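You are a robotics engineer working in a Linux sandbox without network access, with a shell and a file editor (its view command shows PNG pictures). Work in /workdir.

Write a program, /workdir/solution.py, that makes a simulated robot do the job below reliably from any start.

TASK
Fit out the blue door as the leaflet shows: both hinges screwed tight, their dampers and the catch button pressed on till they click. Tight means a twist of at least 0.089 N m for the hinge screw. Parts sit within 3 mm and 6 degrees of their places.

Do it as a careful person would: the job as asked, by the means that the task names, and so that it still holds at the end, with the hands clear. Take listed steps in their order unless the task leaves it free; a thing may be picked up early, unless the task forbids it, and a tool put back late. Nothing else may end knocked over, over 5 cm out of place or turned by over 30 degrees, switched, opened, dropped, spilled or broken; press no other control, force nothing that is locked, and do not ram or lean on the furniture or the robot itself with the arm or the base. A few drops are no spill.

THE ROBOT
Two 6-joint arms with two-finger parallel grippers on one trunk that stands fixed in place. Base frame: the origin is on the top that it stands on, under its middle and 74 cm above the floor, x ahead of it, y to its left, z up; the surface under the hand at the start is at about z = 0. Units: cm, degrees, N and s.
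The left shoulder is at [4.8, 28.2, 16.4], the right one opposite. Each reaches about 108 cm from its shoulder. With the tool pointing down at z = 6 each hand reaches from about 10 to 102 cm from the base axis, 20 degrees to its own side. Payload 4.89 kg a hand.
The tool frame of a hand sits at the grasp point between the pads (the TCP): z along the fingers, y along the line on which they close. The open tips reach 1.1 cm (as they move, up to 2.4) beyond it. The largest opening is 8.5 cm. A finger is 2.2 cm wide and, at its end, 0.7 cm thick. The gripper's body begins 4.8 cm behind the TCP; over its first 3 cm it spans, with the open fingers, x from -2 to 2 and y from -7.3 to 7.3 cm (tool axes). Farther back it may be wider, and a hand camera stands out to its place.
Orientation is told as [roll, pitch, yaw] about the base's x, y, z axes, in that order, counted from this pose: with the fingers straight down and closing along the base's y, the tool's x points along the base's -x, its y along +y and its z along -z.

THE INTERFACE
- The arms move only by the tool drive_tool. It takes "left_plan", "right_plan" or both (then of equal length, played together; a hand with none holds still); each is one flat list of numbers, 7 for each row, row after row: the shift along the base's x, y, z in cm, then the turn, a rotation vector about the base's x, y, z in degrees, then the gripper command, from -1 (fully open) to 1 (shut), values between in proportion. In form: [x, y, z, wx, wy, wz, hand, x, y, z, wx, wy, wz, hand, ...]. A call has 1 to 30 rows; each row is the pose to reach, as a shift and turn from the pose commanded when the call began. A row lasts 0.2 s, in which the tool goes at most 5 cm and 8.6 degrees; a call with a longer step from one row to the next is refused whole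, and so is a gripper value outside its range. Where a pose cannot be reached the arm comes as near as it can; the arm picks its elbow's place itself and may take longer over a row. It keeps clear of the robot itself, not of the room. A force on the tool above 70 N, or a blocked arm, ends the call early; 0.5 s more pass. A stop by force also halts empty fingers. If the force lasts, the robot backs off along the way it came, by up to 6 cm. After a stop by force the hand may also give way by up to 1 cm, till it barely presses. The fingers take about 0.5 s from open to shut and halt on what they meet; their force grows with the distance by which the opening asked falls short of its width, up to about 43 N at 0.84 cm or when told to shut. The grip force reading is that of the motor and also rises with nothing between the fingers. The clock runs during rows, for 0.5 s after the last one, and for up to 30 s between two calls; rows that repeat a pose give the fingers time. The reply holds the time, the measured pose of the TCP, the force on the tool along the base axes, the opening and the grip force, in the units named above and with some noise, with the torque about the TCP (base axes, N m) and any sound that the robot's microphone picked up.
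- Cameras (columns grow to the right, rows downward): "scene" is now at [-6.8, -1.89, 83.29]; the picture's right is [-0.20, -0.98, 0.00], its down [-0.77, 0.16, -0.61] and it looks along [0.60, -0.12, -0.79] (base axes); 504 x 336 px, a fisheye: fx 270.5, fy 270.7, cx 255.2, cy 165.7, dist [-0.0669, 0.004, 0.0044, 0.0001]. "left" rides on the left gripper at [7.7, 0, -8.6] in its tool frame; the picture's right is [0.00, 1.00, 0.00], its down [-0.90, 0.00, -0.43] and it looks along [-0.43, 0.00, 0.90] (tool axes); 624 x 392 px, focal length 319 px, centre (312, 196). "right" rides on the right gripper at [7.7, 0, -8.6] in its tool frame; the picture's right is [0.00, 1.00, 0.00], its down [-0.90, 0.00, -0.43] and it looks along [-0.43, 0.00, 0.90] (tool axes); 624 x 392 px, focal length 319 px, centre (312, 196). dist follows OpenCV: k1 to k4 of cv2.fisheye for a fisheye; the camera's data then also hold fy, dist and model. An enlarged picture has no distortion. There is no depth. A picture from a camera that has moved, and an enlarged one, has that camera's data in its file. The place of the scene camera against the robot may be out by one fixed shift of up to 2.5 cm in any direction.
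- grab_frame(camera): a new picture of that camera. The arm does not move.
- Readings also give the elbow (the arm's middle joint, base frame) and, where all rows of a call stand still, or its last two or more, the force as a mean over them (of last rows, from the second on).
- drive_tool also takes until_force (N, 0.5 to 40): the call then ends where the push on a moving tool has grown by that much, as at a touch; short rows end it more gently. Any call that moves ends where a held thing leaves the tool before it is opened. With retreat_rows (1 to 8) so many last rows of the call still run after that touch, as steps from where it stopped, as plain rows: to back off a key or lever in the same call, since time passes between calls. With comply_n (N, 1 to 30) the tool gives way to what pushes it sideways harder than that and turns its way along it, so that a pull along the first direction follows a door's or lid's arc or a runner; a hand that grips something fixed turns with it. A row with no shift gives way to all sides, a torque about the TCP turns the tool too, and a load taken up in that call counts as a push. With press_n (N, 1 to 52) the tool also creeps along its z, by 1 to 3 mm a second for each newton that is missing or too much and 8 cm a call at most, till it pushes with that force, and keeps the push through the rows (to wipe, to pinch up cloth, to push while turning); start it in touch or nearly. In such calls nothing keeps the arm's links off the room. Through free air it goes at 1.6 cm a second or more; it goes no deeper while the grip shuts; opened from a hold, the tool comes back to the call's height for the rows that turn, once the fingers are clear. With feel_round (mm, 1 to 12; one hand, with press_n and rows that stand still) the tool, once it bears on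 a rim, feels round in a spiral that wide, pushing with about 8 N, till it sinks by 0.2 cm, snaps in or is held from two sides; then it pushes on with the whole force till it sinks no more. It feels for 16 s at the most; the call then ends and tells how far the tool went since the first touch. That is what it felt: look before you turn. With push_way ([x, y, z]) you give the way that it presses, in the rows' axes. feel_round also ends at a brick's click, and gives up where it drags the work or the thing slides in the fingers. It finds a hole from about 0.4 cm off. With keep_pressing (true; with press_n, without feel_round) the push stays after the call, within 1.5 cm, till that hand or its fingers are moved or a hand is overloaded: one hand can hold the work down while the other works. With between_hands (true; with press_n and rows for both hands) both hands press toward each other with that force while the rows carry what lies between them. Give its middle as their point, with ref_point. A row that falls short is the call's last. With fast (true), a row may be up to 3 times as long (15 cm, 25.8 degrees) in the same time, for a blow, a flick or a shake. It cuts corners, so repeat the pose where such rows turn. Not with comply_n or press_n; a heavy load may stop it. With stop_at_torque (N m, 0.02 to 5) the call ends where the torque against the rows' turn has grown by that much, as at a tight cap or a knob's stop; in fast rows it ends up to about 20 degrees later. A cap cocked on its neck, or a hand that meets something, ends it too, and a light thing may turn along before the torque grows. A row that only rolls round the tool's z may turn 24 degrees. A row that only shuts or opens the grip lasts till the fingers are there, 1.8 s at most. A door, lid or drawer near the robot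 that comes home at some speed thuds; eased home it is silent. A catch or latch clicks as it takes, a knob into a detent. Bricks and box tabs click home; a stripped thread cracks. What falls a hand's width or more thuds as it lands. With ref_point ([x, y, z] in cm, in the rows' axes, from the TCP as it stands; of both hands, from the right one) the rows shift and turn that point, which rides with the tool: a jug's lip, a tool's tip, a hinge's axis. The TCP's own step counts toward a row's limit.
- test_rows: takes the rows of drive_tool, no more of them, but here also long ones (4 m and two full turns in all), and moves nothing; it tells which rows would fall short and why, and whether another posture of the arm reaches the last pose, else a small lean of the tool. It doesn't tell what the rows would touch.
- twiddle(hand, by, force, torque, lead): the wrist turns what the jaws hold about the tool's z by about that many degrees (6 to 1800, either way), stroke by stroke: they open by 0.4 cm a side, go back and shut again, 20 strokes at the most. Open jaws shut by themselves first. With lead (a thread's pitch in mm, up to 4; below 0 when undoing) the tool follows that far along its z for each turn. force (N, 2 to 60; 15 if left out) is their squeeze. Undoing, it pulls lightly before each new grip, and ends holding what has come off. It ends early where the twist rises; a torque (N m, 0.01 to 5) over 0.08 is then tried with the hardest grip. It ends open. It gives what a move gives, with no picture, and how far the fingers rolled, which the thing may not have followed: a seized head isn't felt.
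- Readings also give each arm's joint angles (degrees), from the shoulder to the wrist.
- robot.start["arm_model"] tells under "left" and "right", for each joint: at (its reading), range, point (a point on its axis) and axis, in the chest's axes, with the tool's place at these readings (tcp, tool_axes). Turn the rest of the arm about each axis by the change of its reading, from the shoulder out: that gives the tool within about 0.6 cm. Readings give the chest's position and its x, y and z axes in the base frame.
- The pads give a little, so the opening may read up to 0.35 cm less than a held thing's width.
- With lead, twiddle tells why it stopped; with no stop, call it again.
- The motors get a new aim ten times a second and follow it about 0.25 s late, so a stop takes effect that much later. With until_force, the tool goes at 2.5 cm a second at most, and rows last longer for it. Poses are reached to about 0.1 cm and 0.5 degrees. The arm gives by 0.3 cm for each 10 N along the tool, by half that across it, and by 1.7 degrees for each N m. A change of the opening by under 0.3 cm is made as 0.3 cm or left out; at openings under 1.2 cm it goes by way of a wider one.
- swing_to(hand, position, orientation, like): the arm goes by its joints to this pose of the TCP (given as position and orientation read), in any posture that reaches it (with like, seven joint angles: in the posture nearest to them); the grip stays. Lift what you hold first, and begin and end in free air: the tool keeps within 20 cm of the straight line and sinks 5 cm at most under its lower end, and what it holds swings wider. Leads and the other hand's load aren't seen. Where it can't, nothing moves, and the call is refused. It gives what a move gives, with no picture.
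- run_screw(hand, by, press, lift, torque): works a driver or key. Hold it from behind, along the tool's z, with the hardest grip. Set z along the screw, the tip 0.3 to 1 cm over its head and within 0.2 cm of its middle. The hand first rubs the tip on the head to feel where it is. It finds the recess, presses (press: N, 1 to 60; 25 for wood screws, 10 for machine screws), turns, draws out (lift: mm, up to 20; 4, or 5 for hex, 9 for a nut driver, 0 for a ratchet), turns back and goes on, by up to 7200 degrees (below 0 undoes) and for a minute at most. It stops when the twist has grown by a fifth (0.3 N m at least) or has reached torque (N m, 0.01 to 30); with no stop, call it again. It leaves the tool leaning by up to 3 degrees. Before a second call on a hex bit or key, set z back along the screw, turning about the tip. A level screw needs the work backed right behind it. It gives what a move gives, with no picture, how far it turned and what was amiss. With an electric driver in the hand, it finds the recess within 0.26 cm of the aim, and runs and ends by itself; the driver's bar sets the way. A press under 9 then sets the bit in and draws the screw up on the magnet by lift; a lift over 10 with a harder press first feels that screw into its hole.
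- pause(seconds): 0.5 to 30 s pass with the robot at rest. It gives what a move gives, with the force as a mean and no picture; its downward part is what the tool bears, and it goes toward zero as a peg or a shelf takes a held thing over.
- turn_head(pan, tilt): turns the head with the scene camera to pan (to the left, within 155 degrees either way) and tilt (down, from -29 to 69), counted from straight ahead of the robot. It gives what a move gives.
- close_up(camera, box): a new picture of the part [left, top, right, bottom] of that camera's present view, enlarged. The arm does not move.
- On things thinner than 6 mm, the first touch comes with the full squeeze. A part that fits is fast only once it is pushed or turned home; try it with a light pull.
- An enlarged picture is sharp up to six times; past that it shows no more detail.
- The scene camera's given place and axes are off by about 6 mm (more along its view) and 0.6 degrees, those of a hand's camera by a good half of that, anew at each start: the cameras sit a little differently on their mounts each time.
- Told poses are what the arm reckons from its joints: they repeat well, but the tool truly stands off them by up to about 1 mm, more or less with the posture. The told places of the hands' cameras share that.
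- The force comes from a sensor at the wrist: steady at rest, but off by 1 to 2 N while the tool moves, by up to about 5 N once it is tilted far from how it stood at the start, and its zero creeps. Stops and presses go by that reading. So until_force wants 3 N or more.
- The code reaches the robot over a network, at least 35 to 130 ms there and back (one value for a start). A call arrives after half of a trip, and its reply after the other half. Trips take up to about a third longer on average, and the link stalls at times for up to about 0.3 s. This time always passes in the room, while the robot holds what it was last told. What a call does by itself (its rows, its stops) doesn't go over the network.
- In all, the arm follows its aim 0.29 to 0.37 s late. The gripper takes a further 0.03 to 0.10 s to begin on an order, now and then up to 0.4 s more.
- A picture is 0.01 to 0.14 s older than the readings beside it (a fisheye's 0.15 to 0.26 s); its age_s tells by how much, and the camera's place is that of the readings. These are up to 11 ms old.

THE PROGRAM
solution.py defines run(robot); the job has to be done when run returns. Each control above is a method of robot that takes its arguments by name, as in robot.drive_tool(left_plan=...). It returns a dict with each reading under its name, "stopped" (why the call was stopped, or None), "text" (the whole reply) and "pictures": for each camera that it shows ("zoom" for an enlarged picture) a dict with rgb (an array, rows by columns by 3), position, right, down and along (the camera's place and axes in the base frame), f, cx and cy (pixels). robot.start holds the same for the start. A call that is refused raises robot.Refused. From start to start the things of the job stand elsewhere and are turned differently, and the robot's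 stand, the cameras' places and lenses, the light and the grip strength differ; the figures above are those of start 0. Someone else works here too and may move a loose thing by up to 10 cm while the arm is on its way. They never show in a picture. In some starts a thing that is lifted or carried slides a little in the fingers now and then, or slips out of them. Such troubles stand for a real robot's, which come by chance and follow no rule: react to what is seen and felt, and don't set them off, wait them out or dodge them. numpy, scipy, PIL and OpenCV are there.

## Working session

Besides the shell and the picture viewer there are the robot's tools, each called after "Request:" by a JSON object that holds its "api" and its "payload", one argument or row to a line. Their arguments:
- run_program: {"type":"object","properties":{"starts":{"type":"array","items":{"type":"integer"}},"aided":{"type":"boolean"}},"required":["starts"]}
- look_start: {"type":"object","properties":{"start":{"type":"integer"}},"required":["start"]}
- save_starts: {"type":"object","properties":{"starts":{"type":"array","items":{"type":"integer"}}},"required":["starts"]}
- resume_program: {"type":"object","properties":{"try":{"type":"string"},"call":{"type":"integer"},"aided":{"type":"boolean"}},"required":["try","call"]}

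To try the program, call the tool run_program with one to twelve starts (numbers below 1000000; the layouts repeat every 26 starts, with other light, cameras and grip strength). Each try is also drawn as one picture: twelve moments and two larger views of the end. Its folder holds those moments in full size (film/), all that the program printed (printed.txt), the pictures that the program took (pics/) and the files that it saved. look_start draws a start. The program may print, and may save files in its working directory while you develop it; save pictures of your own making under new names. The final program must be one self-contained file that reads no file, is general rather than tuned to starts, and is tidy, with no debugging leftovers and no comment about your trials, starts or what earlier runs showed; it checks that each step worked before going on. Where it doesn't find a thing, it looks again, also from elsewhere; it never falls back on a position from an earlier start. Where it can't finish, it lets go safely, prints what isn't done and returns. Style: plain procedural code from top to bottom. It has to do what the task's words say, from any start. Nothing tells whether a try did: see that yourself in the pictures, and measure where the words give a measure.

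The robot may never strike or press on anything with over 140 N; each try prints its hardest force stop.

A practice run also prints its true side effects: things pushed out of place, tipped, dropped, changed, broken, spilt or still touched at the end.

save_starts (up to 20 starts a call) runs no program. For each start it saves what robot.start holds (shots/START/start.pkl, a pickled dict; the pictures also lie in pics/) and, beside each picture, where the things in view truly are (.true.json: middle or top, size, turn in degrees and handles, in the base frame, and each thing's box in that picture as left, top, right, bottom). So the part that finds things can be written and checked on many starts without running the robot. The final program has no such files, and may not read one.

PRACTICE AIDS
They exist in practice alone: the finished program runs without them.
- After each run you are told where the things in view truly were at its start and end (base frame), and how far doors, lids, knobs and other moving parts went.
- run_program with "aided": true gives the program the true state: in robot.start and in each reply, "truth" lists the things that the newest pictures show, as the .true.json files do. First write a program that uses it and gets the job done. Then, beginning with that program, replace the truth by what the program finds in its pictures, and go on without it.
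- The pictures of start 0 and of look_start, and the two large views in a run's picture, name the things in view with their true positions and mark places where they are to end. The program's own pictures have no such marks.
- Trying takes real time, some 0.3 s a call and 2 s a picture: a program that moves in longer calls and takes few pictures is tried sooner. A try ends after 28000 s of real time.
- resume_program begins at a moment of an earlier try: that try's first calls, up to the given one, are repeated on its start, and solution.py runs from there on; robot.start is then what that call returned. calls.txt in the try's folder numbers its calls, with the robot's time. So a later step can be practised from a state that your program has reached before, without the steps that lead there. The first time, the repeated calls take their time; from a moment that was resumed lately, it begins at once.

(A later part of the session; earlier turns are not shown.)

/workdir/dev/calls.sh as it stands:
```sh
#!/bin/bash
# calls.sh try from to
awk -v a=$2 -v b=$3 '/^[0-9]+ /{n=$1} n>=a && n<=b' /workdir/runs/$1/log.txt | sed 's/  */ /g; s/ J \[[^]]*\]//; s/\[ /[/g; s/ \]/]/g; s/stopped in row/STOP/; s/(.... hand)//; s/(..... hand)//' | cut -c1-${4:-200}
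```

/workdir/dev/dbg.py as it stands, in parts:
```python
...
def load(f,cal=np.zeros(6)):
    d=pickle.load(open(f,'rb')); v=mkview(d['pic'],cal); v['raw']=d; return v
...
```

```bash
cd /workdir; for s in 1 3 20; do echo == $s; grep -E "^[0-9]+ run " runs/046_start$s/log.txt | grep -vE "\|  *$" | sed 's/  */ /g' | cut -c1-330 | head -12; done; for s in 1 20; do n=$(awk '/^[0-9]+ /{n=$1} /^SETBACK take/{print n; exit}' runs/046_start$s/log.txt); dev/calls.sh 046_start$s $((n-7)) $((n)) 230; done
```

```text
== 1
967 run r t 1603.6 n 3 p [ 51.68 -19.94 12.6 ] o [0.0, -7.2, 74.6] F [-0.3, 1.0, 0.2] Tq [-0.16, -0.01, 0.01] w 1.41 g 0.0 J [ 7 6 0 118 128 83 -67] | stops so far: 1, the hardest at 71 N
969 run r t 1605.8 n 7 p [ 44.71 -20.51 6.67] o [0.0, 0.0, 87.8] F [-0.2, 0.9, -0.1] Tq [-0.14, 0.01, 0.04] w 1.41 g 0.1 J [ 11 6 0 129 135 90 -76] | stops so far: 1, the hardest at 71 N
970 run r t 1606.8 n 2 p [ 44.72 -20.51 6.67] o [0.1, 0.0, 126.0] F [-0.1, 1.2, 0.4] Tq [-0.18, 0.0, 0.01] w 1.41 g 0.1 J [ 11 6 0 129 135 90 -115] | stops so far: 1, the hardest at 71 N
971 run r t 1609.9 n 12 {'until_force': 5} p [ 44.74 -20.5 5.58] o [0.0, 0.0, 125.8] F [-0.3, 1.1, 0.2] Tq [-0.18, -0.04, 0.0] w 1.41 g 0.1 J [ 11 8 0 130 137 90 -114] | stops so far: 1, the hardest at 71 N
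972 run r t 1611.4 n 3 p [ 44.73 -20.51 5.61] o [0.0, 0.1, 125.8] F [-0.3, 0.3, 0.9] Tq [-0.18, 0.03, 0.01] w 0.87 g 45.3 J [ 11 8 0 130 137 90 -114] | stops so far: 1, the hardest at 71 N
973 run r t 1614.5 n 12 p [ 44.75 -20.51 5.5 ] o [-0.1, 0.0, -102.8] F [-0.3, 1.2, 0.9] Tq [-0.2, -0.02, 0.03] w 0.87 g 46.6 J [ 11 8 0 130 137 90 114] | stops so far: 1, the hardest at 71 N
974 run r t 1616.0 n 3 p [ 44.75 -20.51 5.5 ] o [-0.1, 0.0, -102.8] F [0.3, 1.3, 0.3] Tq [-0.17, 0.06, 0.03] w 1.41 g 0.0 J [ 11 8 0 130 137 90 114] | stops so far: 1, the hardest at 71 N
975 run r t 1619.1 n 12 p [ 44.76 -20.49 5.49] o [0.1, -0.2, 125.8] F [-0.6, 1.2, 0.4] Tq [-0.17, -0.06, 0.03] w 1.41 g 0.0 J [ 11 8 0 130 137 90 -114] | stops so far: 1, the hardest at 71 N
976 run r t 1620.6 n 3 p [ 44.75 -20.5 5.51] o [0.1, -0.2, 125.8] F [-1.6, 0.3, 1.2] Tq [-0.15, -0.07, 0.02] w 0.87 g 45.6 J [ 11 8 0 130 137 90 -114] | stops so far: 1, the hardest at 71 N
977 run r t 1623.7 n 12 p [ 44.86 -20.51 5.59] o [0.4, -0.2, -103.0] F [1.8, 0.0, 5.1] Tq [-0.28, 0.06, 0.03] w 0.0 g 35.5 J [ 12 8 0 130 138 90 115] | stops so far: 1, the hardest at 71 N
978 run r t 1625.6 n 3 p [ 44.86 -20.51 5.59] o [0.4, -0.2, -103.1] F [-0.6, 0.9, 0.1] Tq [-0.14, -0.05, 0.01] w 1.41 g 0.1 J [ 12 8 0 130 137 90 115] | stops so far: 1, the hardest at 71 N
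979 run r t 1628.7 n 12 p [ 44.74 -20.45 5.39] o [-0.2, -0.1, 125.7] F [0.0, 0.6, -0.1] Tq [-0.11, 0.04, 0.04] w 1.41 g 0.1 J [ 11 8 0 130 138 90 -114] | stops so far: 1, the hardest at 71 N
== 3
== 20
374 see_screw r t 528.7 n 8 p [44.4 -24.73 6.93] o [-0.1, 35.9, -130.7] F [0.2, -1.4, 0.6] Tq [0.13, 0.1, 0.09] w 1.56 g 0.1 | 
 view 102 see_screw
377 see_screw r t 530.8 n 6 p [55.96 -28.96 8.97] o [0.0, 6.3, -130.7] F [-0.4, -0.1, 0.4] Tq [0.01, -0.03, 0.02] w 1.56 g 0.0 | 
 view 103 see_screw
located screw [52.767 -19.684 0.357] from [52.768 -19.741 0.357] tilt 79.0 share 0.33
PLAN screw {'cost': 0.22, 'contact': [0.86, 0.0, 2.17], 'width': 1.7, 'opening': 2.7, 'up': [0.0, 0.0, 1.0], 'rough': np.True_, 'gap': 0.48, 'hand': 'right', 'direct': False} 0.0
379 take_screw r t 537.8 n 3 p [55.96 -28.95 8.97] o [0.0, 6.3, -130.7] F [-0.5, -0.1, 0.7] Tq [0.01, -0.04, 0.02] w 2.7 g 0.0 | 
381 take_screw r t 542.0 n 17 p [53.43 -20.31 5.13] o [0.2, 0.1, -41.7] F [-0.4, 0.3, 0.9] Tq [-0.04, -0.02, 0.02] w 2.7 g 0.1 | 
 view 104 take_screw
hover [0.002 0.006 0.] 0.1 share 0.12
SETBACK take
CHECKPOINT 382 screw real 660 cpu 117
296 see_screw r t 422.3 n 6 p [47.36 -42.54 8.14] o [0.1, 26.8, -84.7] F [0.1, 0.6, -0.9] Tq [-0.06, 0.03, 0.07] w 1.51 g 0.1 | 
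 view 84 see_screw
located screw [39.856 -35.283 1.257] from [39.877 -35.282 1.257] tilt 79.0 share 0.38
track screw board [0. 0. 0.] [] share 0.00
PLAN screw {'cost': -1.55, 'contact': [-0.0, 0.0, 2.18], 'width': 0.88, 'opening': 1.88, 'up': [0.0, 0.0, 1.0], 'rough': False, 'gap': 0.57, 'hand': 'right', 'direct': False} 0.0
298 take_screw r t 431.0 n 3 p [47.46 -42.54 8.13] o [0.1, 26.8, -84.7] F [0.2, 0.7, -0.5] Tq [-0.1, 0.04, 0.08] w 1.85 g 0.1 | 
300 take_screw r t 434.1 n 11 p [43.04 -38.74 6.99] o [11.7, 3.4, -12.9] F [0.5, 0.0, -0.2] Tq [0.0, 0.08, 0.05] w 1.85 g 0.1 | 
301 take_screw r t 437.1 n 11 p [39.47 -35.72 6.04] o [0.1, -0.1, 45.2] F [0.6, -0.2, 0.5] Tq [0.04, 0.06, 0.02] w 1.85 g 0.0 | 
 view 85 take_screw
hover [-0.015 -0.033 0.] 0.0 share 0.02
SETBACK take
CHECKPOINT 302 screw real 506 cpu 111
```

```bash
cd /workdir; n=$(grep -m1 "stops so far" runs/046_start1/log.txt | cut -d' ' -f1); dev/calls.sh 046_start1 $((n-9)) $((n+1)) 260; echo; for s in 20 3; do echo == $s; awk '/^[0-9]+ run /{print} /^measured screw/{print}' runs/046_start$s/log.txt | sed 's/  */ /g; s/\[ /[/g; s/ \]/]/g' | python3 -c "
import sys,re
out=[]
for l in sys.stdin:
    if l.startswith('measured'): print(' '.join(out)); out=[]; print(l.strip()); continue
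    m=re.search(r'n (\d+) .*p \[(.*?)\] o \[(.*?)\] F \[(.*?)\].* w (\S+) g (\S+)',l)
    z=m[2].split()[2]; fz=m[4].split(', ')[2]
    if float(m[6])>10: out.append('(%s z%s f%s w%s)'%(l.split()[0],z,fz,m[5]))
" | cut -c1-420; done
```

```text
919 tighten r t 1530.2 n 20 p [44.89 -15.3 4.51] o [0.0, 0.1, 124.6] F [-0.1, 0.9, 0.4] Tq [-0.14, -0.02, 0.03] w 1.44 g 0.1 | 
920 tighten r t 1531.6 n 3 p [44.89 -15.3 4.51] o [0.0, 0.1, 124.6] F [-0.3, 0.7, 0.5] Tq [-0.16, -0.02, 0.02] w 0.84 g 46.2 | 
921 tighten r t 1536.0 n 18 {'stop_at_torque': 0.094} p [44.91 -15.3 4.48] o [0.0, 0.1, 54.6] F [-0.2, 0.9, -0.4] Tq [-0.15, -0.03, 0.01] w 0.84 g 46.1 | 
922 tighten r t 1537.4 n 3 p [44.91 -15.3 4.47] o [0.0, 0.1, 54.6] F [-0.1, 0.9, -0.3] Tq [-0.13, 0.01, 0.01] w 1.37 g 0.1 | 
923 tighten r t 1542.1 n 20 p [44.9 -15.29 4.49] o [0.1, 0.1, 124.5] F [-0.4, 1.0, 0.0] Tq [-0.15, -0.04, 0.03] w 1.37 g 0.1 | 
924 tighten r t 1543.6 n 3 p [44.88 -15.31 4.49] o [0.1, 0.1, 124.5] F [-1.2, -0.3, 0.8] Tq [-0.11, 0.05, 0.03] w 0.87 g 45.5 | 
925 tighten r t 1545.7 n 18 {'stop_at_torque': 0.094} p [44.88 -15.28 4.47] o [0.1, 0.0, 103.0] F [-0.2, 0.5, 0.6] Tq [-0.02, 0.03, -0.04] w 0.87 g 45.7 | STOP 7 : the torque grew by the amount asked; the commanded pose is now the measured one stopped in row 7
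926 tighten r t 1547.1 n 3 p [44.88 -15.28 4.47] o [0.1, 0.0, 103.1] F [0.1, 0.3, 0.4] Tq [-0.04, 0.04, 0.03] w 1.44 g 0.0 | 
927 tighten r t 1549.4 n 8 p [44.83 -15.39 4.56] o [0.1, 0.0, 124.4] F [0.3, 0.1, -0.3] Tq [-0.02, 0.05, 0.02] w 1.44 g 0.1 | 
928 tighten r t 1551.0 n 3 p [44.88 -15.37 4.78] o [0.2, -0.1, 124.4] F [-0.5, 0.5, -0.1] Tq [-0.09, -0.04, 0.02] w 0.0 g 35.3 | STOP 3 : the force on the tool passed its limit at 71 N (the readings are from after the stop); the commanded pose is now the measu
929 tighten r t 1552.4 n 3 p [44.89 -15.36 4.79] o [0.2, 0.0, 124.4] F [-0.3, 0.6, -0.3] Tq [-0.09, -0.04, 0.02] w 1.41 g 0.0 | stops so far: 1, the hardest at 71 N

== 20

measured screw [-0.002 -0.01 0.987] [0.66 -0.019 -0.017] share 0.64
(538 z5.71 f5.5 w0.0)
measured screw [0.005 0.003 0.948] [-0.497 -0.19 -0.03] share 0.54
(556 z5.55 f2.1 w0.88) (557 z5.68 f9.2 w0.0) (560 z5.37 f0.4 w0.88) (561 z5.25 f0.6 w0.88) (564 z5.23 f0.4 w0.88) (565 z5.14 f0.2 w0.88) (568 z5.2 f0.3 w0.88) (569 z5.1 f0.6 w0.88) (572 z5.05 f0.9 w0.88) (573 z4.95 f0.1 w0.88) (576 z4.92 f1.1 w0.88) (577 z4.82 f0.8 w0.88) (580 z4.79 f0.5 w0.88) (581 z4.69 f1.0 w0.84) (584 z4.72 f0.6 w0.88) (585 z4.61 f0.5 w0.88)
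measured screw [-0.002 -0.014 0.118] [-0.552 0.212 0.005] share 0.49

measured screw [0.05 -0.01 0.98] [1.017 0.014 -0.02] share 0.57
(650 z5.74 f5.2 w0.0)
measured screw [0.032 -0.014 0.992] [-0.056 -0.08 -0.022] share 0.52
(668 z5.74 f5.0 w0.0)
measured screw [0.042 -0.008 0.961] [-0.569 -0.301 0.112] share 0.46
(686 z5.57 f2.6 w0.88) (687 z5.47 f3.8 w0.88) (690 z5.36 f0.5 w0.88) (691 z5.25 f0.4 w0.88) (694 z5.29 f0.9 w0.88) (695 z5.19 f0.2 w0.88) (698 z5.17 f0.5 w0.88) (699 z5.06 f0.6 w0.88) (702 z5.04 f0.4 w0.88) (703 z4.93 f0.3 w0.88) (706 z4.93 f0.0 w0.88) (707 z4.83 f0.7 w0.88) (710 z4.81 f0.7 w0.88) (711 z4.69 f0.5 w0.88) (714 z4.73 f0.4 w0.88) (715 z4.62 f-0.2 w0.88)
measured screw [0.039 -0.021 0.079] [0.135 -0.183 -0.167] share 0.50

measured screw [0.07 -0.012 0.99] [-0.202 0.311 -0.254] share 0.57
(777 z5.59 f1.4 w0.88) (778 z5.68 f8.7 w0.0) (781 z5.41 f0.2 w0.88) (782 z5.29 f0.2 w0.88) (785 z5.27 f0.3 w0.88) (786 z5.17 f0.0 w0.88) (789 z5.22 f0.0 w0.88) (790 z5.12 f0.1 w0.88) (793 z5.11 f0.1 w0.88) (794 z4.98 f0.0 w0.88) (797 z4.95 f0.1 w0.88) (798 z4.83 f0.5 w0.88) (801 z4.95 f1.4 w0.88) (802 z5.02 f7.0 w0.0) (805 z4.76 f0.3 w0.88) (806 z4.65 f-0.2 w0.88)
measured screw [0.08 -0.031 0.072] [-0.241 0.603 0.075] share 0.46

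measured screw [0.013 -0.019 1.016] [0.405 -0.317 -0.12] share 0.65
(867 z5.79 f6.7 w0.0)
measured screw [0.027 -0.028 0.956] [0.775 -0.508 0.024] share 0.50
(884 z5.49 f0.2 w0.88) (885 z5.37 f0.4 w0.88) (888 z5.35 f0.2 w0.88) (889 z5.25 f0.4 w0.88) (892 z5.25 f0.4 w0.88) (893 z5.14 f0.9 w0.88) (896 z5.13 f0.1 w0.88) (897 z5.04 f0.4 w0.88) (900 z5.03 f0.2 w0.88) (901 z4.91 f0.3 w0.88) (904 z4.9 f0.3 w0.88) (905 z4.82 f0.2 w0.88) (908 z4.8 f0.2 w0.88) (909 z4.7 f0.2 w0.88) (912 z4.75 f0.5 w0.88) (913 z4.67 f0.3 w0.88)
measured screw [0.015 -0.032 0.176] [-0.284 -0.026 -0.05] share 0.49
== 3

measured screw [0.004 -0.014 0.95] [0.608 0.225 -0.06] share 0.59
(447 z5.48 f1.3 w0.87) (448 z5.4 f0.6 w0.87) (451 z5.43 f1.0 w0.87) (452 z5.32 f0.1 w0.87) (455 z5.28 f0.6 w0.87) (456 z5.14 f0.0 w0.87) (459 z5.2 f0.0 w0.87) (460 z5.08 f0.5 w0.87) (463 z5.05 f0.7 w0.87) (464 z4.95 f0.5 w0.87) (467 z4.92 f0.5 w0.87) (468 z4.83 f0.6 w0.87) (471 z4.86 f0.3 w0.87) (472 z4.74 f0.4 w0.87) (475 z4.7 f0.5 w0.87) (476 z4.62 f-0.1 w0.87)
measured screw [0.008 0.007 0.185] [0.061 -0.231 0.049] share 0.51

measured screw [0.001 -0.02 1.009] [-0.501 0.078 -0.026] share 0.52
(540 z5.65 f1.0 w0.84) (541 z5.71 f6.5 w0.0) (544 z5.49 f1.0 w0.87) (545 z5.35 f0.5 w0.87) (548 z5.32 f0.0 w0.87) (549 z5.21 f1.0 w0.87) (552 z5.45 f6.0 w0.0)
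measured screw [-0.001 -0.026 0.634] [0.233 0.391 -0.069] share 0.56
(570 z5.16 f0.6 w0.87) (571 z5.06 f1.0 w0.87) (574 z5.02 f0.1 w0.87) (575 z4.91 f0.3 w0.87) (578 z4.95 f0.5 w0.87) (579 z4.85 f0.0 w0.87) (582 z4.84 f0.3 w0.87) (583 z4.73 f0.4 w0.87) (586 z4.71 f1.0 w0.87) (587 z4.63 f-0.1 w0.87)
measured screw [0.043 -0.036 0.101] [0.155 -0.31 -0.225] share 0.51

measured screw [0.027 0.031 1.] [-0.241 -0.396 -0.056] share 0.50
(649 z5.56 f1.1 w0.87) (650 z5.45 f0.4 w0.87) (653 z5.49 f0.6 w0.87) (654 z5.37 f0.4 w0.87) (657 z5.34 f0.6 w0.87) (658 z5.2 f0.8 w0.87) (661 z5.24 f0.6 w0.87) (662 z5.13 f1.0 w0.87) (665 z5.18 f1.5 w0.87) (666 z5.08 f0.7 w0.87) (669 z5.07 f1.7 w0.87) (670 z5.15 f6.9 w0.0) (673 z4.97 f2.5 w0.87) (674 z5.04 f6.6 w0.0) (677 z4.85 f1.3 w0.87) (678 z4.73 f0.8 w0.87)
measured screw [0.039 0.039 0.12] [0.236 0.019 0.075] share 0.40

measured screw [-0.011 -0. 0.98] [-0.651 -0.312 0.103] share 0.55
(735 z5.56 f0.8 w0.87) (736 z5.43 f1.2 w0.87) (739 z5.4 f0.5 w0.87) (740 z5.3 f0.4 w0.87) (743 z5.28 f0.6 w0.87) (744 z5.16 f1.0 w0.87) (747 z5.13 f0.7 w0.87) (748 z5.03 f0.6 w0.87) (751 z5.05 f0.9 w0.87) (752 z4.96 f0.3 w0.87) (755 z4.93 f0.8 w0.87) (756 z4.83 f0.3 w0.87) (759 z4.87 f0.7 w0.87) (760 z4.74 f0.9 w0.87) (763 z4.71 f0.6 w0.87) (764 z4.6 f0.1 w0.87)
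measured screw [-0.008 0.023 0.145] [-0.264 0.148 0.006] share 0.47
```

```bash
cd /workdir; cat dev/lib.py | head -60; python3 - <<'E'
import sys; sys.path.insert(0,'dev')
import pickle,cv2,numpy as np,glob
ims=[]
for f in ('runs/046_start1/v104*','runs/046_start1/v103*','runs/046_start20/v085*','runs/046_start20/v084*'):
    d=pickle.load(open(glob.glob(f)[0],'rb')); ims.append(cv2.resize(cv2.imdecode(d['jpg'],1),(624,392)))
cv2.imwrite('/tmp/a.png',np.vstack([np.hstack(ims[:2]),np.hstack(ims[2:])]))
E
```

```text
# offline: load final-style modules
import pickle, glob, os, sys, time
import numpy as np, cv2
np.set_printoptions(suppress=True,linewidth=200,precision=3)
for _f in sorted(glob.glob('/workdir/src/[1-8]*.py')): exec(compile(open(_f).read(),_f,'exec'))
def record(view,rgb): pass
def note(*a): pass
def tag(t): pass
def loadv(f,info=None):
    d=pickle.load(open(f,'rb')); d['rgb']=cv2.imdecode(d['jpg'],1)[...,::-1].copy(); d['tones']=tones(d['rgb']); d['slopes']={}; d['file']=f
    if info and '_over' in f:
        d['tool']=shift(info['offset'][d['hand']])@d['tool']; d['camera']=d['tool']@info['mount'][d['hand']]
    return d
def loadall(pat,info=None): return [loadv(f,info) for f in sorted(glob.glob(pat))]
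def loadinfo(r): return pickle.load(open(r+'/info.pkl','rb'))
def bgr(view,gain=1.0,up=1): return cv2.resize(np.clip(view['rgb'][...,::-1]*float(gain),0,255).astype(np.uint8),None,fx=up,fy=up,interpolation=cv2.INTER_CUBIC)
def draw(view,model,W,im=None,col=(0,255,0),step=0.06,up=1,gain=1.0):
    if im is None: im=bgr(view,gain,up)
    T=inverse(view['camera'])@W
    pts,n,d=contour(model,T,view,step)
    for u in pixels(view,apply(T,pts)):
        u=(u+0.5)*up-0.5
        x,y=int(round(u[0])),int(round(u[1]))
        im[y:y+1+(up>1),x:x+1+(up>1)]=col
    return im
def tile(ims,cols,out,sc=1.0,flip=True):
    if flip: ims=[i[::-1,::-1] for i in ims]
    h=max(i.shape[0] for i in ims); w=max(i.shape[1] for i in ims)
    ims=[np.pad(i,((0,h-i.shape[0]),(0,w-i.shape[1]),(0,0))) for i in ims]
    while len(ims)%cols: ims.append(ims[0]*0)
    m=np.vstack([np.hstack(ims[i:i+cols]) for i in range(0,len(ims),cols)])
    if sc!=1: m=cv2.resize(m,None,fx=sc,fy=sc,interpolation=cv2.INTER_AREA)
    cv2.imwrite(out,m)
RUNS=sorted(glob.glob('/workdir/runs/036_*')+glob.glob('/workdir/runs/037_*')+glob.glob('/workdir/runs/038_*')+glob.glob('/workdir/runs/039_*'),key=lambda r:int(r.split('start')[1])%26)
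def layout(r): return int(r.split('start')[1])%26
def truthpose(t): return pose(turn((t['yaw']+90)*Z),[*t['centre'][:2],0])
def checkpoint(*a, **k): pass
def loadck(f):
    d,e=pickle.load(open(f,'rb'))
    class R: pass
    r=R(); r.start=d.pop('start'); state.clear(); state.update(d); state['robot']=r; state['reply']=d.get('last')
    for t in state['things']: t['shape']=SHAPES[t['kind']]
    return e
def viewtimes(run):
    out={}; t=0
    for l in open('/workdir/runs/%s/log.txt'%run):
        w=l.split()
        if w and w[0].isdigit() and 't' in w: t=float(w[w.index('t')+1])
        if w and w[0]=='view': out[int(w[1])]=t
    return out
```

View /tmp/a.png

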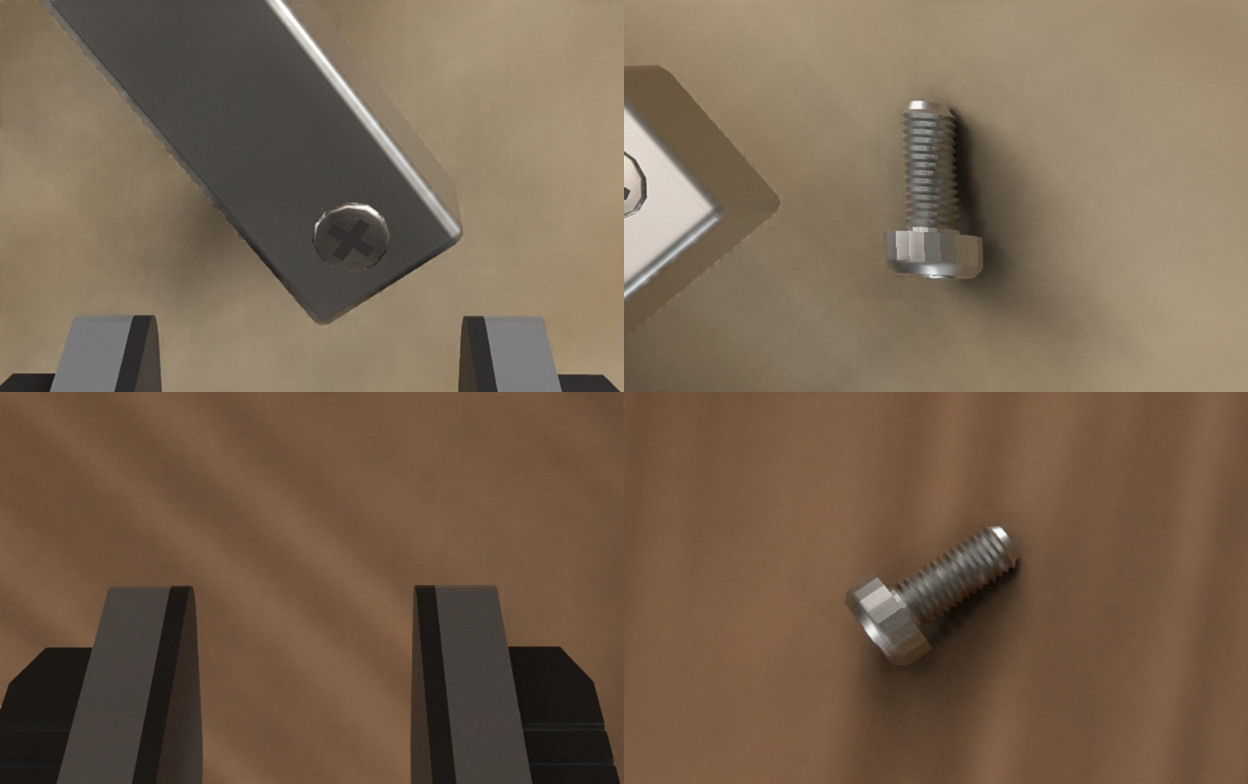

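```bash
cd /workdir; ls runs | head -80 | tr '\n' ' '; df -h /workdir | tail -1; du -sh runs
```

```text
003_start0 004_start0 005_start26 005_start27 005_start28 005_start29 005_start30 005_start31 005_start32 005_start33 005_start34 005_start35 005_start36 005_start37 006_start38 006_start39 006_start40 006_start41 006_start42 006_start43 006_start44 006_start45 006_start46 006_start47 006_start48 006_start49 007_start50 007_start51 008_start0 009_start0 009_start10 009_start3 010_start0 010_start3 010_start8 011_start0 012_start1 013_start1 014_start1 015_start1 016_start1 017_start1 018_start1 019_start1 020_start1 021_start1 022_start1 023_start1 024_start1 025_start0 025_start10 025_start11 025_start12 025_start2 025_start3 025_start4 025_start5 025_start6 025_start7 025_start8 025_start9 026_start1 027_start1 028_start1 029_start1 030_start1 031_start1 032_start1 033_start1 034_start1 035_start1 036_start8 037_start52 037_start53 037_start54 037_start55 037_start56 037_start57 037_start58 037_start59 /dev/vda        252G  4.6G   77G   6% /
3.1G	runs
```

```bash
cd /workdir; ls runs/003_start0 runs/003_start0/pics runs/004_start0/pics | head -50
```

```text
runs/003_start0:
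calls.txt
door.png
film
film.png
lboard.png
leaf1.png
leaf1a.png
leaf1b.png
leaf_scene.png
pics
printed.txt
rboard.png
solution.py

runs/003_start0/pics:
000_left.json
000_left.png
000_right.json
000_right.png
000_scene.json
000_scene.png
001_zoom.json
001_zoom.png
003_left.json
003_left.png
004_zoom.json
004_zoom.png
005_zoom.json
005_zoom.png
007_left.json
007_left.png
010_right.json
010_right.png
012_right.json
012_right.png

runs/004_start0/pics:
000_left.json
000_left.png
000_right.json
000_right.png
000_scene.json
000_scene.png
003_left.json
003_left.png
004_zoom.json
004_zoom.png
005_zoom.json
005_zoom.png
```

View /workdir/runs/003_start0/leaf1.png

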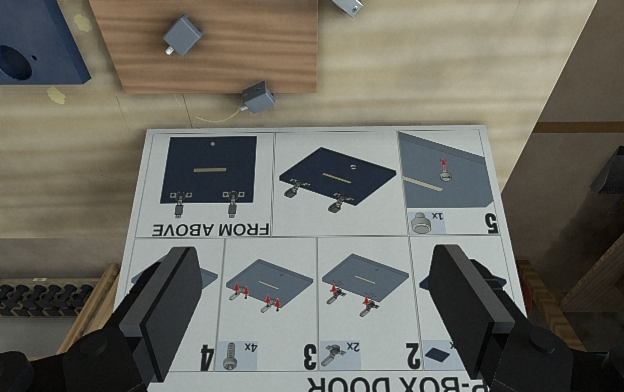

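```bash
cd /workdir; cat > dev/tq.py <<'E'
import sys,re,glob,numpy as np
for r in sys.argv[1:]:
    rows=[]
    for l in open('/workdir/runs/%s/log.txt'%r):
        m=re.match(r'(\d+) tighten (\w) t \S+ n (\d+) (.*?)p \[(.*?)\] o \[(.*?)\] F \[(.*?)\] Tq \[(.*?)\] w (\S+) g (\S+) J.*?\|(.*)',l)
        if m: rows.append(dict(c=int(m[1]),h=m[2],n=int(m[3]),opt=m[4],yaw=float(m[6].split(',')[2]),tq=float(m[8].split(',')[2]),w=float(m[9]),g=float(m[10]),stop='stopped in' in m[11],fz=float(m[7].split(',')[2])))
    out=[];prev=None
    for i,q in enumerate(rows):
        if prev and q['c']-prev['c']>5: print(r,prev['h'],' '.join(out)); out=[]
        if 'torque' in q['opt']: out.append('%d%s'%(abs((q['yaw']-prev['yaw']+180)%360-180),'S' if q['stop'] else ''))
        elif q['n']==21 and q['g']>10: out.append('FINAL g%.0f tq %.2f fz %.1f (before %.2f after %.2f)'%(q['g'],q['tq'],q['fz'],prev['tq'],rows[i+1]['tq']))
        elif q['g']>10 and q['w']<.5: out.append('slip')
        prev=q
    if out: print(r,prev['h'],' '.join(out))
E
python3 dev/tq.py 046_start1 046_start3 046_start20
```

```text
046_start1 l 69 70 70 52S 3S FINAL g36 tq 0.05 fz 7.1 (before 0.00 after 0.02)
046_start1 l 69 69 69 20S 7S FINAL g46 tq 0.08 fz 0.4 (before 0.01 after 0.03)
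046_start1 r 70 69 69 69 70 70 21S slip
046_start1 r 21S 1S FINAL g46 tq 0.03 fz 0.4 (before 0.02 after 0.01)
046_start1 r 69 70 69 48S 0S FINAL g45 tq 0.08 fz 0.4 (before 0.05 after 0.01)
046_start3 l 69 69 70 70 70 28S 4S FINAL g45 tq 0.08 fz 0.5 (before 0.07 after 0.04)
046_start3 l 69 70 69 69 58S 6S FINAL g35 tq 0.06 fz 6.3 (before 0.04 after 0.04)
046_start3 r 70 70 69 65S 2S FINAL g45 tq 0.09 fz 0.3 (before 0.03 after 0.03)
046_start3 r 70 69 70 70 21S 2S FINAL g45 tq 0.04 fz 0.5 (before 0.00 after 0.03)
046_start20 l 69 69 69 70 69 43S 5S FINAL g51 tq 0.04 fz 4.0 (before 0.00 after -0.03)
046_start20 l 70 69 70 69 44S 5S FINAL g51 tq 0.01 fz 1.1 (before 0.02 after -0.02)
046_start20 r 70 70 70 69 4S 0S FINAL g51 tq -0.01 fz 0.6 (before 0.02 after 0.00)
046_start20 r 69 69 69 69 70 28S 4S FINAL g51 tq -0.02 fz 0.1 (before 0.02 after 0.00)
```

```bash
cd /workdir; for r in 012 013 014 015 016 017 018 019 020 021 022 023 024; do f=runs/${r}_start1/printed.txt; echo "== $r $(wc -c <$f) $(grep -c -i twist $f)"; grep -i -E "twist|N m" $f | cut -c1-330 | head -4; done
```

```text
== 012  
== 013 3062 0
== 014 3237 0
== 015 1370 0
    return move(hand, T, exact=exact)
  File "solution.py", line 372, in move
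== 016 790 0
== 017 1862 0
== 018 801 0
== 019 1881 4
1080 t=374 p=[45.54, -17.99, 4.45] o=[-0.3, 1.4, -10.2] F=[0.04, 0.0, -0.33] T=[-0.03, 0.08, 0.01] w=1.52 g=0.1 stop=the twist at the wrist rose to the torque asked for ['fingers rolled: 959.0', 'strokes: 8', 'stopped: the twist at the wrist rose to the torque asked for']
180 t=408 p=[45.57, -18.0, 4.46] o=[-0.3, 1.5, -7.4] F=[0.58, 0.28, 0.04] T=[-0.03, 0.09, 0.03] w=1.44 g=0.1 stop=the twist at the wrist rose to the torque asked for ['fingers rolled: 157.0', 'strokes: 5', 'stopped: the twist at the wrist rose to the torque asked for']
180 t=442 p=[45.55, -17.98, 4.45] o=[0.2, 1.4, 15.1] F=[0.16, 0.01, 0.23] T=[-0.02, 0.04, 0.01] w=1.44 g=0.1 stop=the twist at the wrist rose to the torque asked for ['fingers rolled: 140.0', 'strokes: 5', 'stopped: the twist at the wrist rose to the torque asked for']
stopped: the twist at the wrist rose to the torque asked for
== 020 1963 0
== 021 2030 0
== 022 4037 0
== 023 525 0
== 024 560 0bash: runs/012_start1/printed.txt: No such file or directory
grep: runs/012_start1/printed.txt: No such file or directory
grep: runs/012_start1/printed.txt: No such file or directory
```

```bash
cd /workdir; for r in 019 020 021 022; do echo "== $r"; cut -c1-200 runs/${r}_start1/printed.txt | head -40; awk '/^def run\(/{p=1} p' runs/${r}_start1/solution.py | tail -n 28 | cut -c1-200; done
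```

```text
== 019
1080 t=374 p=[45.54, -17.99, 4.45] o=[-0.3, 1.4, -10.2] F=[0.04, 0.0, -0.33] T=[-0.03, 0.08, 0.01] w=1.52 g=0.1 stop=the twist at the wrist rose to the torque asked for ['fingers rolled: 959.0', 'stro
[([43.7, -24.2, 1.2], 156.0, 79), ([45.6, -18.0, 1.6], 55.0, 0)]
180 t=408 p=[45.57, -18.0, 4.46] o=[-0.3, 1.5, -7.4] F=[0.58, 0.28, 0.04] T=[-0.03, 0.09, 0.03] w=1.44 g=0.1 stop=the twist at the wrist rose to the torque asked for ['fingers rolled: 157.0', 'strokes
[([43.7, -24.2, 1.2], 156.0, 79), ([45.5, -18.0, 1.6], 57.0, 0)]
180 t=442 p=[45.55, -17.98, 4.45] o=[0.2, 1.4, 15.1] F=[0.16, 0.01, 0.23] T=[-0.02, 0.04, 0.01] w=1.44 g=0.1 stop=the twist at the wrist rose to the torque asked for ['fingers rolled: 140.0', 'strokes
[([43.7, -24.2, 1.2], 156.0, 79), ([45.5, -18.0, 1.6], 55.0, 0)]
clock: 442.0
left_position: [35.97, 31.96, 29.96]
left_orientation: [-0.1, 0.0, -0.1]
left_contact_force: [0.4, -0.6, -0.1]
left_mean force: [0.46, -0.62, -0.23]
left_torque: [0.09, 0.02, 0.0]
left_width: 3.0
left_finger_force: 0.2
left_joint angles: [-6.6, -28.9, 0.0, 118.1, 89.1, 89.9, -6.8]
left_elbow: [-14.3, 38.9, 53.6]
right_position: [45.55, -17.98, 4.45]
right_orientation: [0.2, 1.4, 15.1]
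right_contact_force: [0.2, 0.1, 0.3]
right_mean force: [0.16, 0.01, 0.23]
right_torque: [-0.02, 0.04, 0.01]
right_width: 1.44
right_finger_force: 0.1
right_joint angles: [14.4, 11.7, 0.0, 126.3, 136.6, 89.8, -0.7]
right_elbow: [14.21, -39.22, 57.99]
chest position: [-0.0, 0.02, 16.4]
chest axes: [[1.0, 0.0, 0.0], [0.0, 1.0, 0.0], [0.0, 0.0, 1.0]]
head pan, tilt: [22.8, 68.8]
fingers rolled: 140.0
strokes: 5
stopped: the twist at the wrist rose to the torque asked for
def run(robot):
    D=begin1(robot)['right']; h='right'; tag('tw')
    hole=D@shift(CUPS[1]+FLANGE_HOLES[1])
    for by,tq in ((1080,0.13),(180,0.13),(180,0.2)):
        r=call('twiddle',hand=h,by=by,force=15,lead=2.0,torque=tq); say(h,by); print(tr(h,'hinge screw')[:2])
        snap_at(h,hole[:3,3]+[0,0,.7],1.5)
    print(r['text'])
== 020
t=334 p=[45.57, -18.01, 4.53] o=[-0.4, -0.7, -140.3] F=[0.13, -0.19, -0.01] T=[0.0, 0.0, 0.01] w=1.48 g=0.0 stop=None ['fingers rolled: 500.0', 'strokes: 4']
[([52.8, -19.7, 0.3], -6.0, 79)]
t=344 p=[45.54, -18.02, 4.45] o=[0.1, 0.2, 139.8] F=[0.46, 0.38, 0.23] T=[-0.06, 0.07, -0.01] w=1.48 g=0.1 stop=None []
t=345 p=[45.55, -18.0, 4.49] o=[0.1, 0.2, 139.8] F=[0.74, 0.52, 0.87] T=[-0.1, 0.1, 0.01] w=0.87 g=45.8 stop=None []
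134.1 0.0 [1.05 0.22 0.49] 0.87 127.0 [45.5, -18.0, 1.8] []
127.9 0.0 [ 0.75 -0.11  0.21] 0.87 121.0 [45.5, -18.0, 1.8] []
122.0 0.01 [0.17 0.55 0.24] 0.87 115.0 [45.5, -18.0, 1.8] []
116.0 0.03 [0.71 0.2  0.6 ] 0.87 109.0 [45.5, -18.0, 1.8] []
109.8 -0.01 [ 0.5   0.02 -0.21] 0.87 102.0 [45.5, -18.0, 1.8] []
103.9 0.0 [ 0.68 -0.52  0.11] 0.87 96.0 [45.5, -18.0, 1.7] []
98.1 -0.01 [0.26 0.19 0.33] 0.87 91.0 [45.5, -18.0, 1.7] []
91.9 0.01 [0.92 0.13 0.67] 0.87 84.0 [45.5, -18.0, 1.7] []
86.0 0.02 [ 0.94 -0.16  0.2 ] 0.87 78.0 [45.5, -18.0, 1.7] []
80.1 0.01 [ 0.77 -0.09  0.53] 0.87 73.0 [45.5, -18.0, 1.7] []
73.8 0.01 [ 0.41 -0.51  0.06] 0.87 66.0 [45.5, -18.0, 1.7] []
67.9 0.0 [ 0.51 -0.08  0.22] 0.87 60.0 [45.5, -18.0, 1.7] []
62.0 0.01 [ 0.23 -0.47  0.07] 0.87 54.0 [45.5, -18.0, 1.7] []
56.1 0.0 [ 0.31 -0.7   0.04] 0.87 48.0 [45.5, -18.0, 1.7] []
49.9 0.03 [ 0.83 -0.02 -0.04] 0.87 42.0 [45.5, -18.0, 1.7] []
44.0 0.02 [0.57 0.14 0.85] 0.87 36.0 [45.5, -18.0, 1.7] []
37.8 -0.01 [ 0.97 -0.22  0.5 ] 0.87 30.0 [45.5, -18.0, 1.7] []
31.8 0.01 [ 0.65  0.23 -0.13] 0.87 24.0 [45.5, -18.0, 1.7] []
25.9 0.01 [ 0.97 -0.46  0.19] 0.87 18.0 [45.5, -18.0, 1.7] []
19.8 0.02 [1.27 0.19 0.45] 0.87 12.0 [45.5, -18.0, 1.7] []
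13.9 -0.01 [0.41 0.27 0.32] 0.87 6.0 [45.5, -18.0, 1.7] []
8.1 -0.01 [-0.06 -0.08  0.13] 0.87 0.0 [45.5, -18.0, 1.7] []
1.8 0.0 [-0.09  0.05  0.37] 0.87 -6.0 [45.5, -18.0, 1.7] []
-3.9 0.01 [ 0.13 -0.6   0.09] 0.87 -12.0 [45.5, -18.0, 1.7] []
-10.2 0.01 [ 0.29 -0.13  0.17] 0.87 -18.0 [45.5, -18.0, 1.7] []
def run(robot):
    D=begin1(robot)['right']; h='right'; tag('tw')
    hole=D@shift(CUPS[1]+FLANGE_HOLES[1])
    r=call('twiddle',hand=h,by=500,force=15,lead=2.0,torque=0.06); say(h); print(tr(h,'hinge screw')[1:2])
    state['aim'][h]=tool(h); state['opening'][h]=1.5
    p=tool(h)[:3,3]; p[2]=4.47
    move(h,pose(facing(140),p)); say(h)
    set_fingers(h,0); say(h)
    for k in range(1,26):
        play(h,[pose(facing(140-6*k),p)]*3)
        r=call('grab_frame',camera=h)
        t=min([t for t in r['truth'] if 'screw' in t['name']],key=lambda t:np.linalg.norm(np.array(t['centre'])-hole[:3,3]))
        print(reading(h,'orientation')[2],reading(h,'torque')[2],reading(h,'mean force'),reading(h,'width'),t['yaw'],t['centre'],[l for l in state['reply']['text'].split('\n') if 'sound' in l or 'hear
== 021
t=401 p=[45.48, -18.05, 4.43] o=[0.0, -0.1, -110.1] F=[1.45, -0.33, -0.39] T=[-0.03, 0.25, 0.0] w=0.87 g=46.5 stop=None ['stops so far: 1, the hardest at 70 N']
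106 106.0 0.01 [-1.9  -1.26  0.76] 91.0 -91.0 None ['stops so far: 1, the hardest at 70 N']
102 102.2 0.01 [ 0.78  0.25 -0.09] 87.0 -91.0 None ['stops so far: 1, the hardest at 70 N']
98 98.0 0.01 [0.65 0.07 0.82] 83.0 -91.0 None ['stops so far: 1, the hardest at 70 N']
94 93.8 0.01 [ 0.47 -0.12  0.44] 79.0 -91.0 None ['stops so far: 1, the hardest at 70 N']
90 89.9 0.02 [0.16 0.13 0.09] 75.0 -91.0 None ['stops so far: 1, the hardest at 70 N']
86 85.9 0.01 [1.15 0.1  0.53] 71.0 -91.0 None ['stops so far: 1, the hardest at 70 N']
82 81.9 0.0 [ 0.76 -0.2   0.32] 67.0 -91.0 None ['stops so far: 1, the hardest at 70 N']
78 78.1 0.04 [ 0.82 -0.12 -0.1 ] 63.0 -91.0 None ['stops so far: 1, the hardest at 70 N']
74 74.1 0.05 [0.68 0.36 0.43] 59.0 -91.0 None ['stops so far: 1, the hardest at 70 N']
70 69.9 0.03 [ 1.03  0.21 -0.35] 57.0 -91.0 None ['stops so far: 1, the hardest at 70 N']
66 65.9 0.02 [0.44 0.24 0.55] 57.0 -91.0 None ['stops so far: 1, the hardest at 70 N']
62 61.8 -0.05 [ 0.95 -0.36  0.17] 57.0 -91.0 None ['stops so far: 1, the hardest at 70 N']
58 58.2 0.05 [ 0.46 -0.55  0.19] 57.0 -91.0 None ['stops so far: 1, the hardest at 70 N']
54 54.1 0.02 [0.91 0.2  0.06] 57.0 -91.0 None ['stops so far: 1, the hardest at 70 N']
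50 49.9 0.05 [ 0.36 -0.27 -0.28] 57.0 -91.0 None ['stops so far: 1, the hardest at 70 N']
46 45.8 0.02 [ 0.38 -0.35  0.06] 57.0 -91.0 None ['stops so far: 1, the hardest at 70 N']
42 42.1 0.03 [0.67 0.05 0.09] 57.0 -91.0 None ['stops so far: 1, the hardest at 70 N']
38 37.9 0.0 [ 0.9  -0.21  0.48] 57.0 -91.0 None ['stops so far: 1, the hardest at 70 N']
34 33.8 0.01 [ 0.81 -0.46  0.69] 57.0 -91.0 None ['stops so far: 1, the hardest at 70 N']
30 30.1 0.04 [ 0.89 -0.4   0.04] 57.0 -91.0 None ['stops so far: 1, the hardest at 70 N']
26 26.2 0.06 [0.85 0.31 0.49] 56.0 -91.0 None ['stops so far: 1, the hardest at 70 N']
def run(robot):
    D=begin1(robot)['right']; h='right'; tag('tw')
    hole=D@shift(CUPS[1]+FLANGE_HOLES[1])
    p=tool(h)[:3,3]; p[2]=4.45
    set_fingers(h,1.5); move(h,pose(facing(70),p)); move(h,pose(facing(140),p)); set_fingers(h,0); 
    for a in (70,0,-60,-110): move(h,pose(facing(a),p))
    say(h)
    set_fingers(h,1.5); move(h,pose(facing(0),p)); move(h,pose(facing(110),p)); set_fingers(h,0); 
    for k in range(1,22):
        play(h,[pose(facing(110-4*k),p)]*3)
        r=call('grab_frame',camera=h)
        t=min([t for t in r['truth'] if 'screw' in t['name']],key=lambda t:np.linalg.norm(np.array(t['centre'])-hole[:3,3]))
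        d=[t for t in r['truth'] if 'door' in t['name']][0]
        print(110-4*k,reading(h,'orientation')[2],reading(h,'torque')[2],reading(h,'mean force'),t['yaw'],d['yaw'],brief(h).split('stop=')[1])
        if abs(reading(h,'torque')[2])>0.3: break
== 022
open t=380 p=[45.5, -18.02, 4.46] o=[0.1, -0.1, -10.2] F=[0.57, -0.25, -0.24] T=[0.08, 0.16, 0.0] w=1.33 g=0.1 stop=None []
10 t=382 p=[45.49, -18.02, 4.45] o=[0.1, -0.1, 10.0] F=[0.62, -0.28, -0.44] T=[0.03, 0.08, 0.0] w=1.33 g=0.0 stop=None []
30 t=384 p=[45.58, -18.0, 4.43] o=[0.2, -0.1, 30.2] F=[0.82, -0.3, -0.15] T=[0.08, 0.13, 0.02] w=1.33 g=0.0 stop=None []
50 t=385 p=[45.57, -18.01, 4.43] o=[0.1, -0.1, 49.9] F=[0.73, -0.24, -0.1] T=[0.05, 0.11, 0.0] w=1.33 g=0.0 stop=None []
140 t=389 p=[45.55, -18.0, 4.45] o=[-0.2, 0.0, 140.2] F=[0.33, 0.07, 0.0] T=[-0.05, 0.06, 0.01] w=1.33 g=0.1 stop=None []
-113.0 t=395 p=[45.55, -18.01, 4.42] o=[-0.2, 0.1, 45.3] F=[1.12, -0.55, -0.46] T=[0.0, 0.01, 0.02] w=0.87 g=46.1 stop=None []
153.0 t=406 p=[45.54, -18.0, 4.42] o=[-0.1, 0.1, 45.1] F=[0.47, -0.69, -0.08] T=[0.05, 0.02, 0.02] w=0.87 g=45.2 stop=None []
60.0 t=418 p=[45.55, -18.02, 4.43] o=[0.0, 0.0, 45.0] F=[0.21, -0.85, -0.15] T=[0.12, 0.0, -0.03] w=0.87 g=45.6 stop=None []
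0.04 4 61.0 t=426 p=[45.53, -18.01, 4.47] o=[0.1, 0.0, 139.9] F=[0.4, -1.3, 0.4] T=[0.18, 0.12, -0.02] w=0.87 g=45.9 stop=stopped in row 2 (right hand): the torque grew by the amount asked; the comman
0.06 4 62.0 t=432 p=[45.52, -18.02, 4.46] o=[0.1, 0.0, 138.1] F=[0.5, 0.5, -0.5] T=[-0.08, 0.0, -0.01] w=0.87 g=46.0 stop=stopped in row 3 (right hand): the torque grew by the amount asked; the comman
0.08 4 62.0 t=437 p=[45.47, -18.02, 4.47] o=[0.1, 0.0, 136.4] F=[0.1, -0.8, 0.3] T=[0.07, 0.02, -0.01] w=0.87 g=45.8 stop=stopped in row 3 (right hand): the torque grew by the amount asked; the comman
0.1 4 61.0 t=443 p=[45.46, -18.02, 4.46] o=[0.1, 0.0, 135.8] F=[-0.6, -0.3, 0.0] T=[0.05, -0.03, -0.01] w=0.87 g=46.2 stop=stopped in row 3 (right hand): the torque grew by the amount asked; the comma
0.13 4 56.0 t=450 p=[45.46, -18.01, 4.45] o=[0.1, 0.0, 116.9] F=[0.0, -0.6, -0.5] T=[0.09, -0.01, -0.08] w=0.87 g=45.9 stop=stopped in row 7 (right hand): the torque grew by the amount asked; the comm
0.1 8 61.0 t=455 p=[45.47, -18.03, 4.44] o=[0.3, 0.0, 139.0] F=[1.5, -1.0, -0.2] T=[0.0, 0.19, -0.04] w=0.87 g=45.7 stop=stopped in row 2 (right hand): the torque grew by the amount asked; the command
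0.13 8 56.0 t=462 p=[45.46, -18.05, 4.44] o=[-0.2, 0.0, 117.8] F=[0.7, 0.9, 0.2] T=[-0.17, 0.08, -0.04] w=0.87 g=46.0 stop=stopped in row 4 (right hand): the torque grew by the amount asked; the comma
0.1 20 73.0 t=467 p=[45.49, -18.05, 4.43] o=[0.0, 0.1, 136.0] F=[1.1, -1.7, 0.5] T=[0.06, 0.16, 0.03] w=0.87 g=45.9 stop=stopped in row 2 (right hand): the torque grew by the amount asked; the command
0.13 20 55.0 t=474 p=[45.46, -18.07, 4.49] o=[0.1, -0.3, 60.0] F=[-3.1, -1.1, 1.0] T=[-0.03, 0.17, 0.07] w=0.87 g=45.7 stop=None []
0.2 20 55.0 t=482 p=[45.48, -18.04, 4.47] o=[-0.2, -0.2, 60.1] F=[0.3, 1.1, -0.9] T=[-0.15, 0.08, 0.05] w=0.87 g=45.9 stop=None []
def run(robot):
    D=begin1(robot)['right']; h='right'; tag('tw')
    hole=D@shift(CUPS[1]+FLANGE_HOLES[1])
    p=tool(h)[:3,3]; p[2]=4.48
    def yaw():
        r=call('grab_frame',camera=h)
        return min([t for t in r['truth'] if 'screw' in t['name']],key=lambda t:np.linalg.norm(np.array(t['centre'])-hole[:3,3]))['yaw']
    set_fingers(h,1.3); say(h,'open')
    for a in (10,30,50,140): move(h,pose(facing(a),p)); say(h,a)
    for k in range(3):
        set_fingers(h,0); move(h,pose(facing(45),p)); say(h,yaw())
        set_fingers(h,1.3); move(h,pose(facing(140),p))
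    for tq,stepdeg in ((.04,4),(.06,4),(.08,4),(.1,4),(.13,4),(.1,8),(.13,8),(.1,20),(.13,20),(.2,20)):
        set_fingers(h,0)
        play(h,[pose(facing(a),p) for a in np.arange(140-stepdeg,55,-stepdeg)],stop_at_torque=tq); say(h,tq,stepdeg,yaw())
        set_fingers(h,1.3); move(h,pose(facing(140),p))
```

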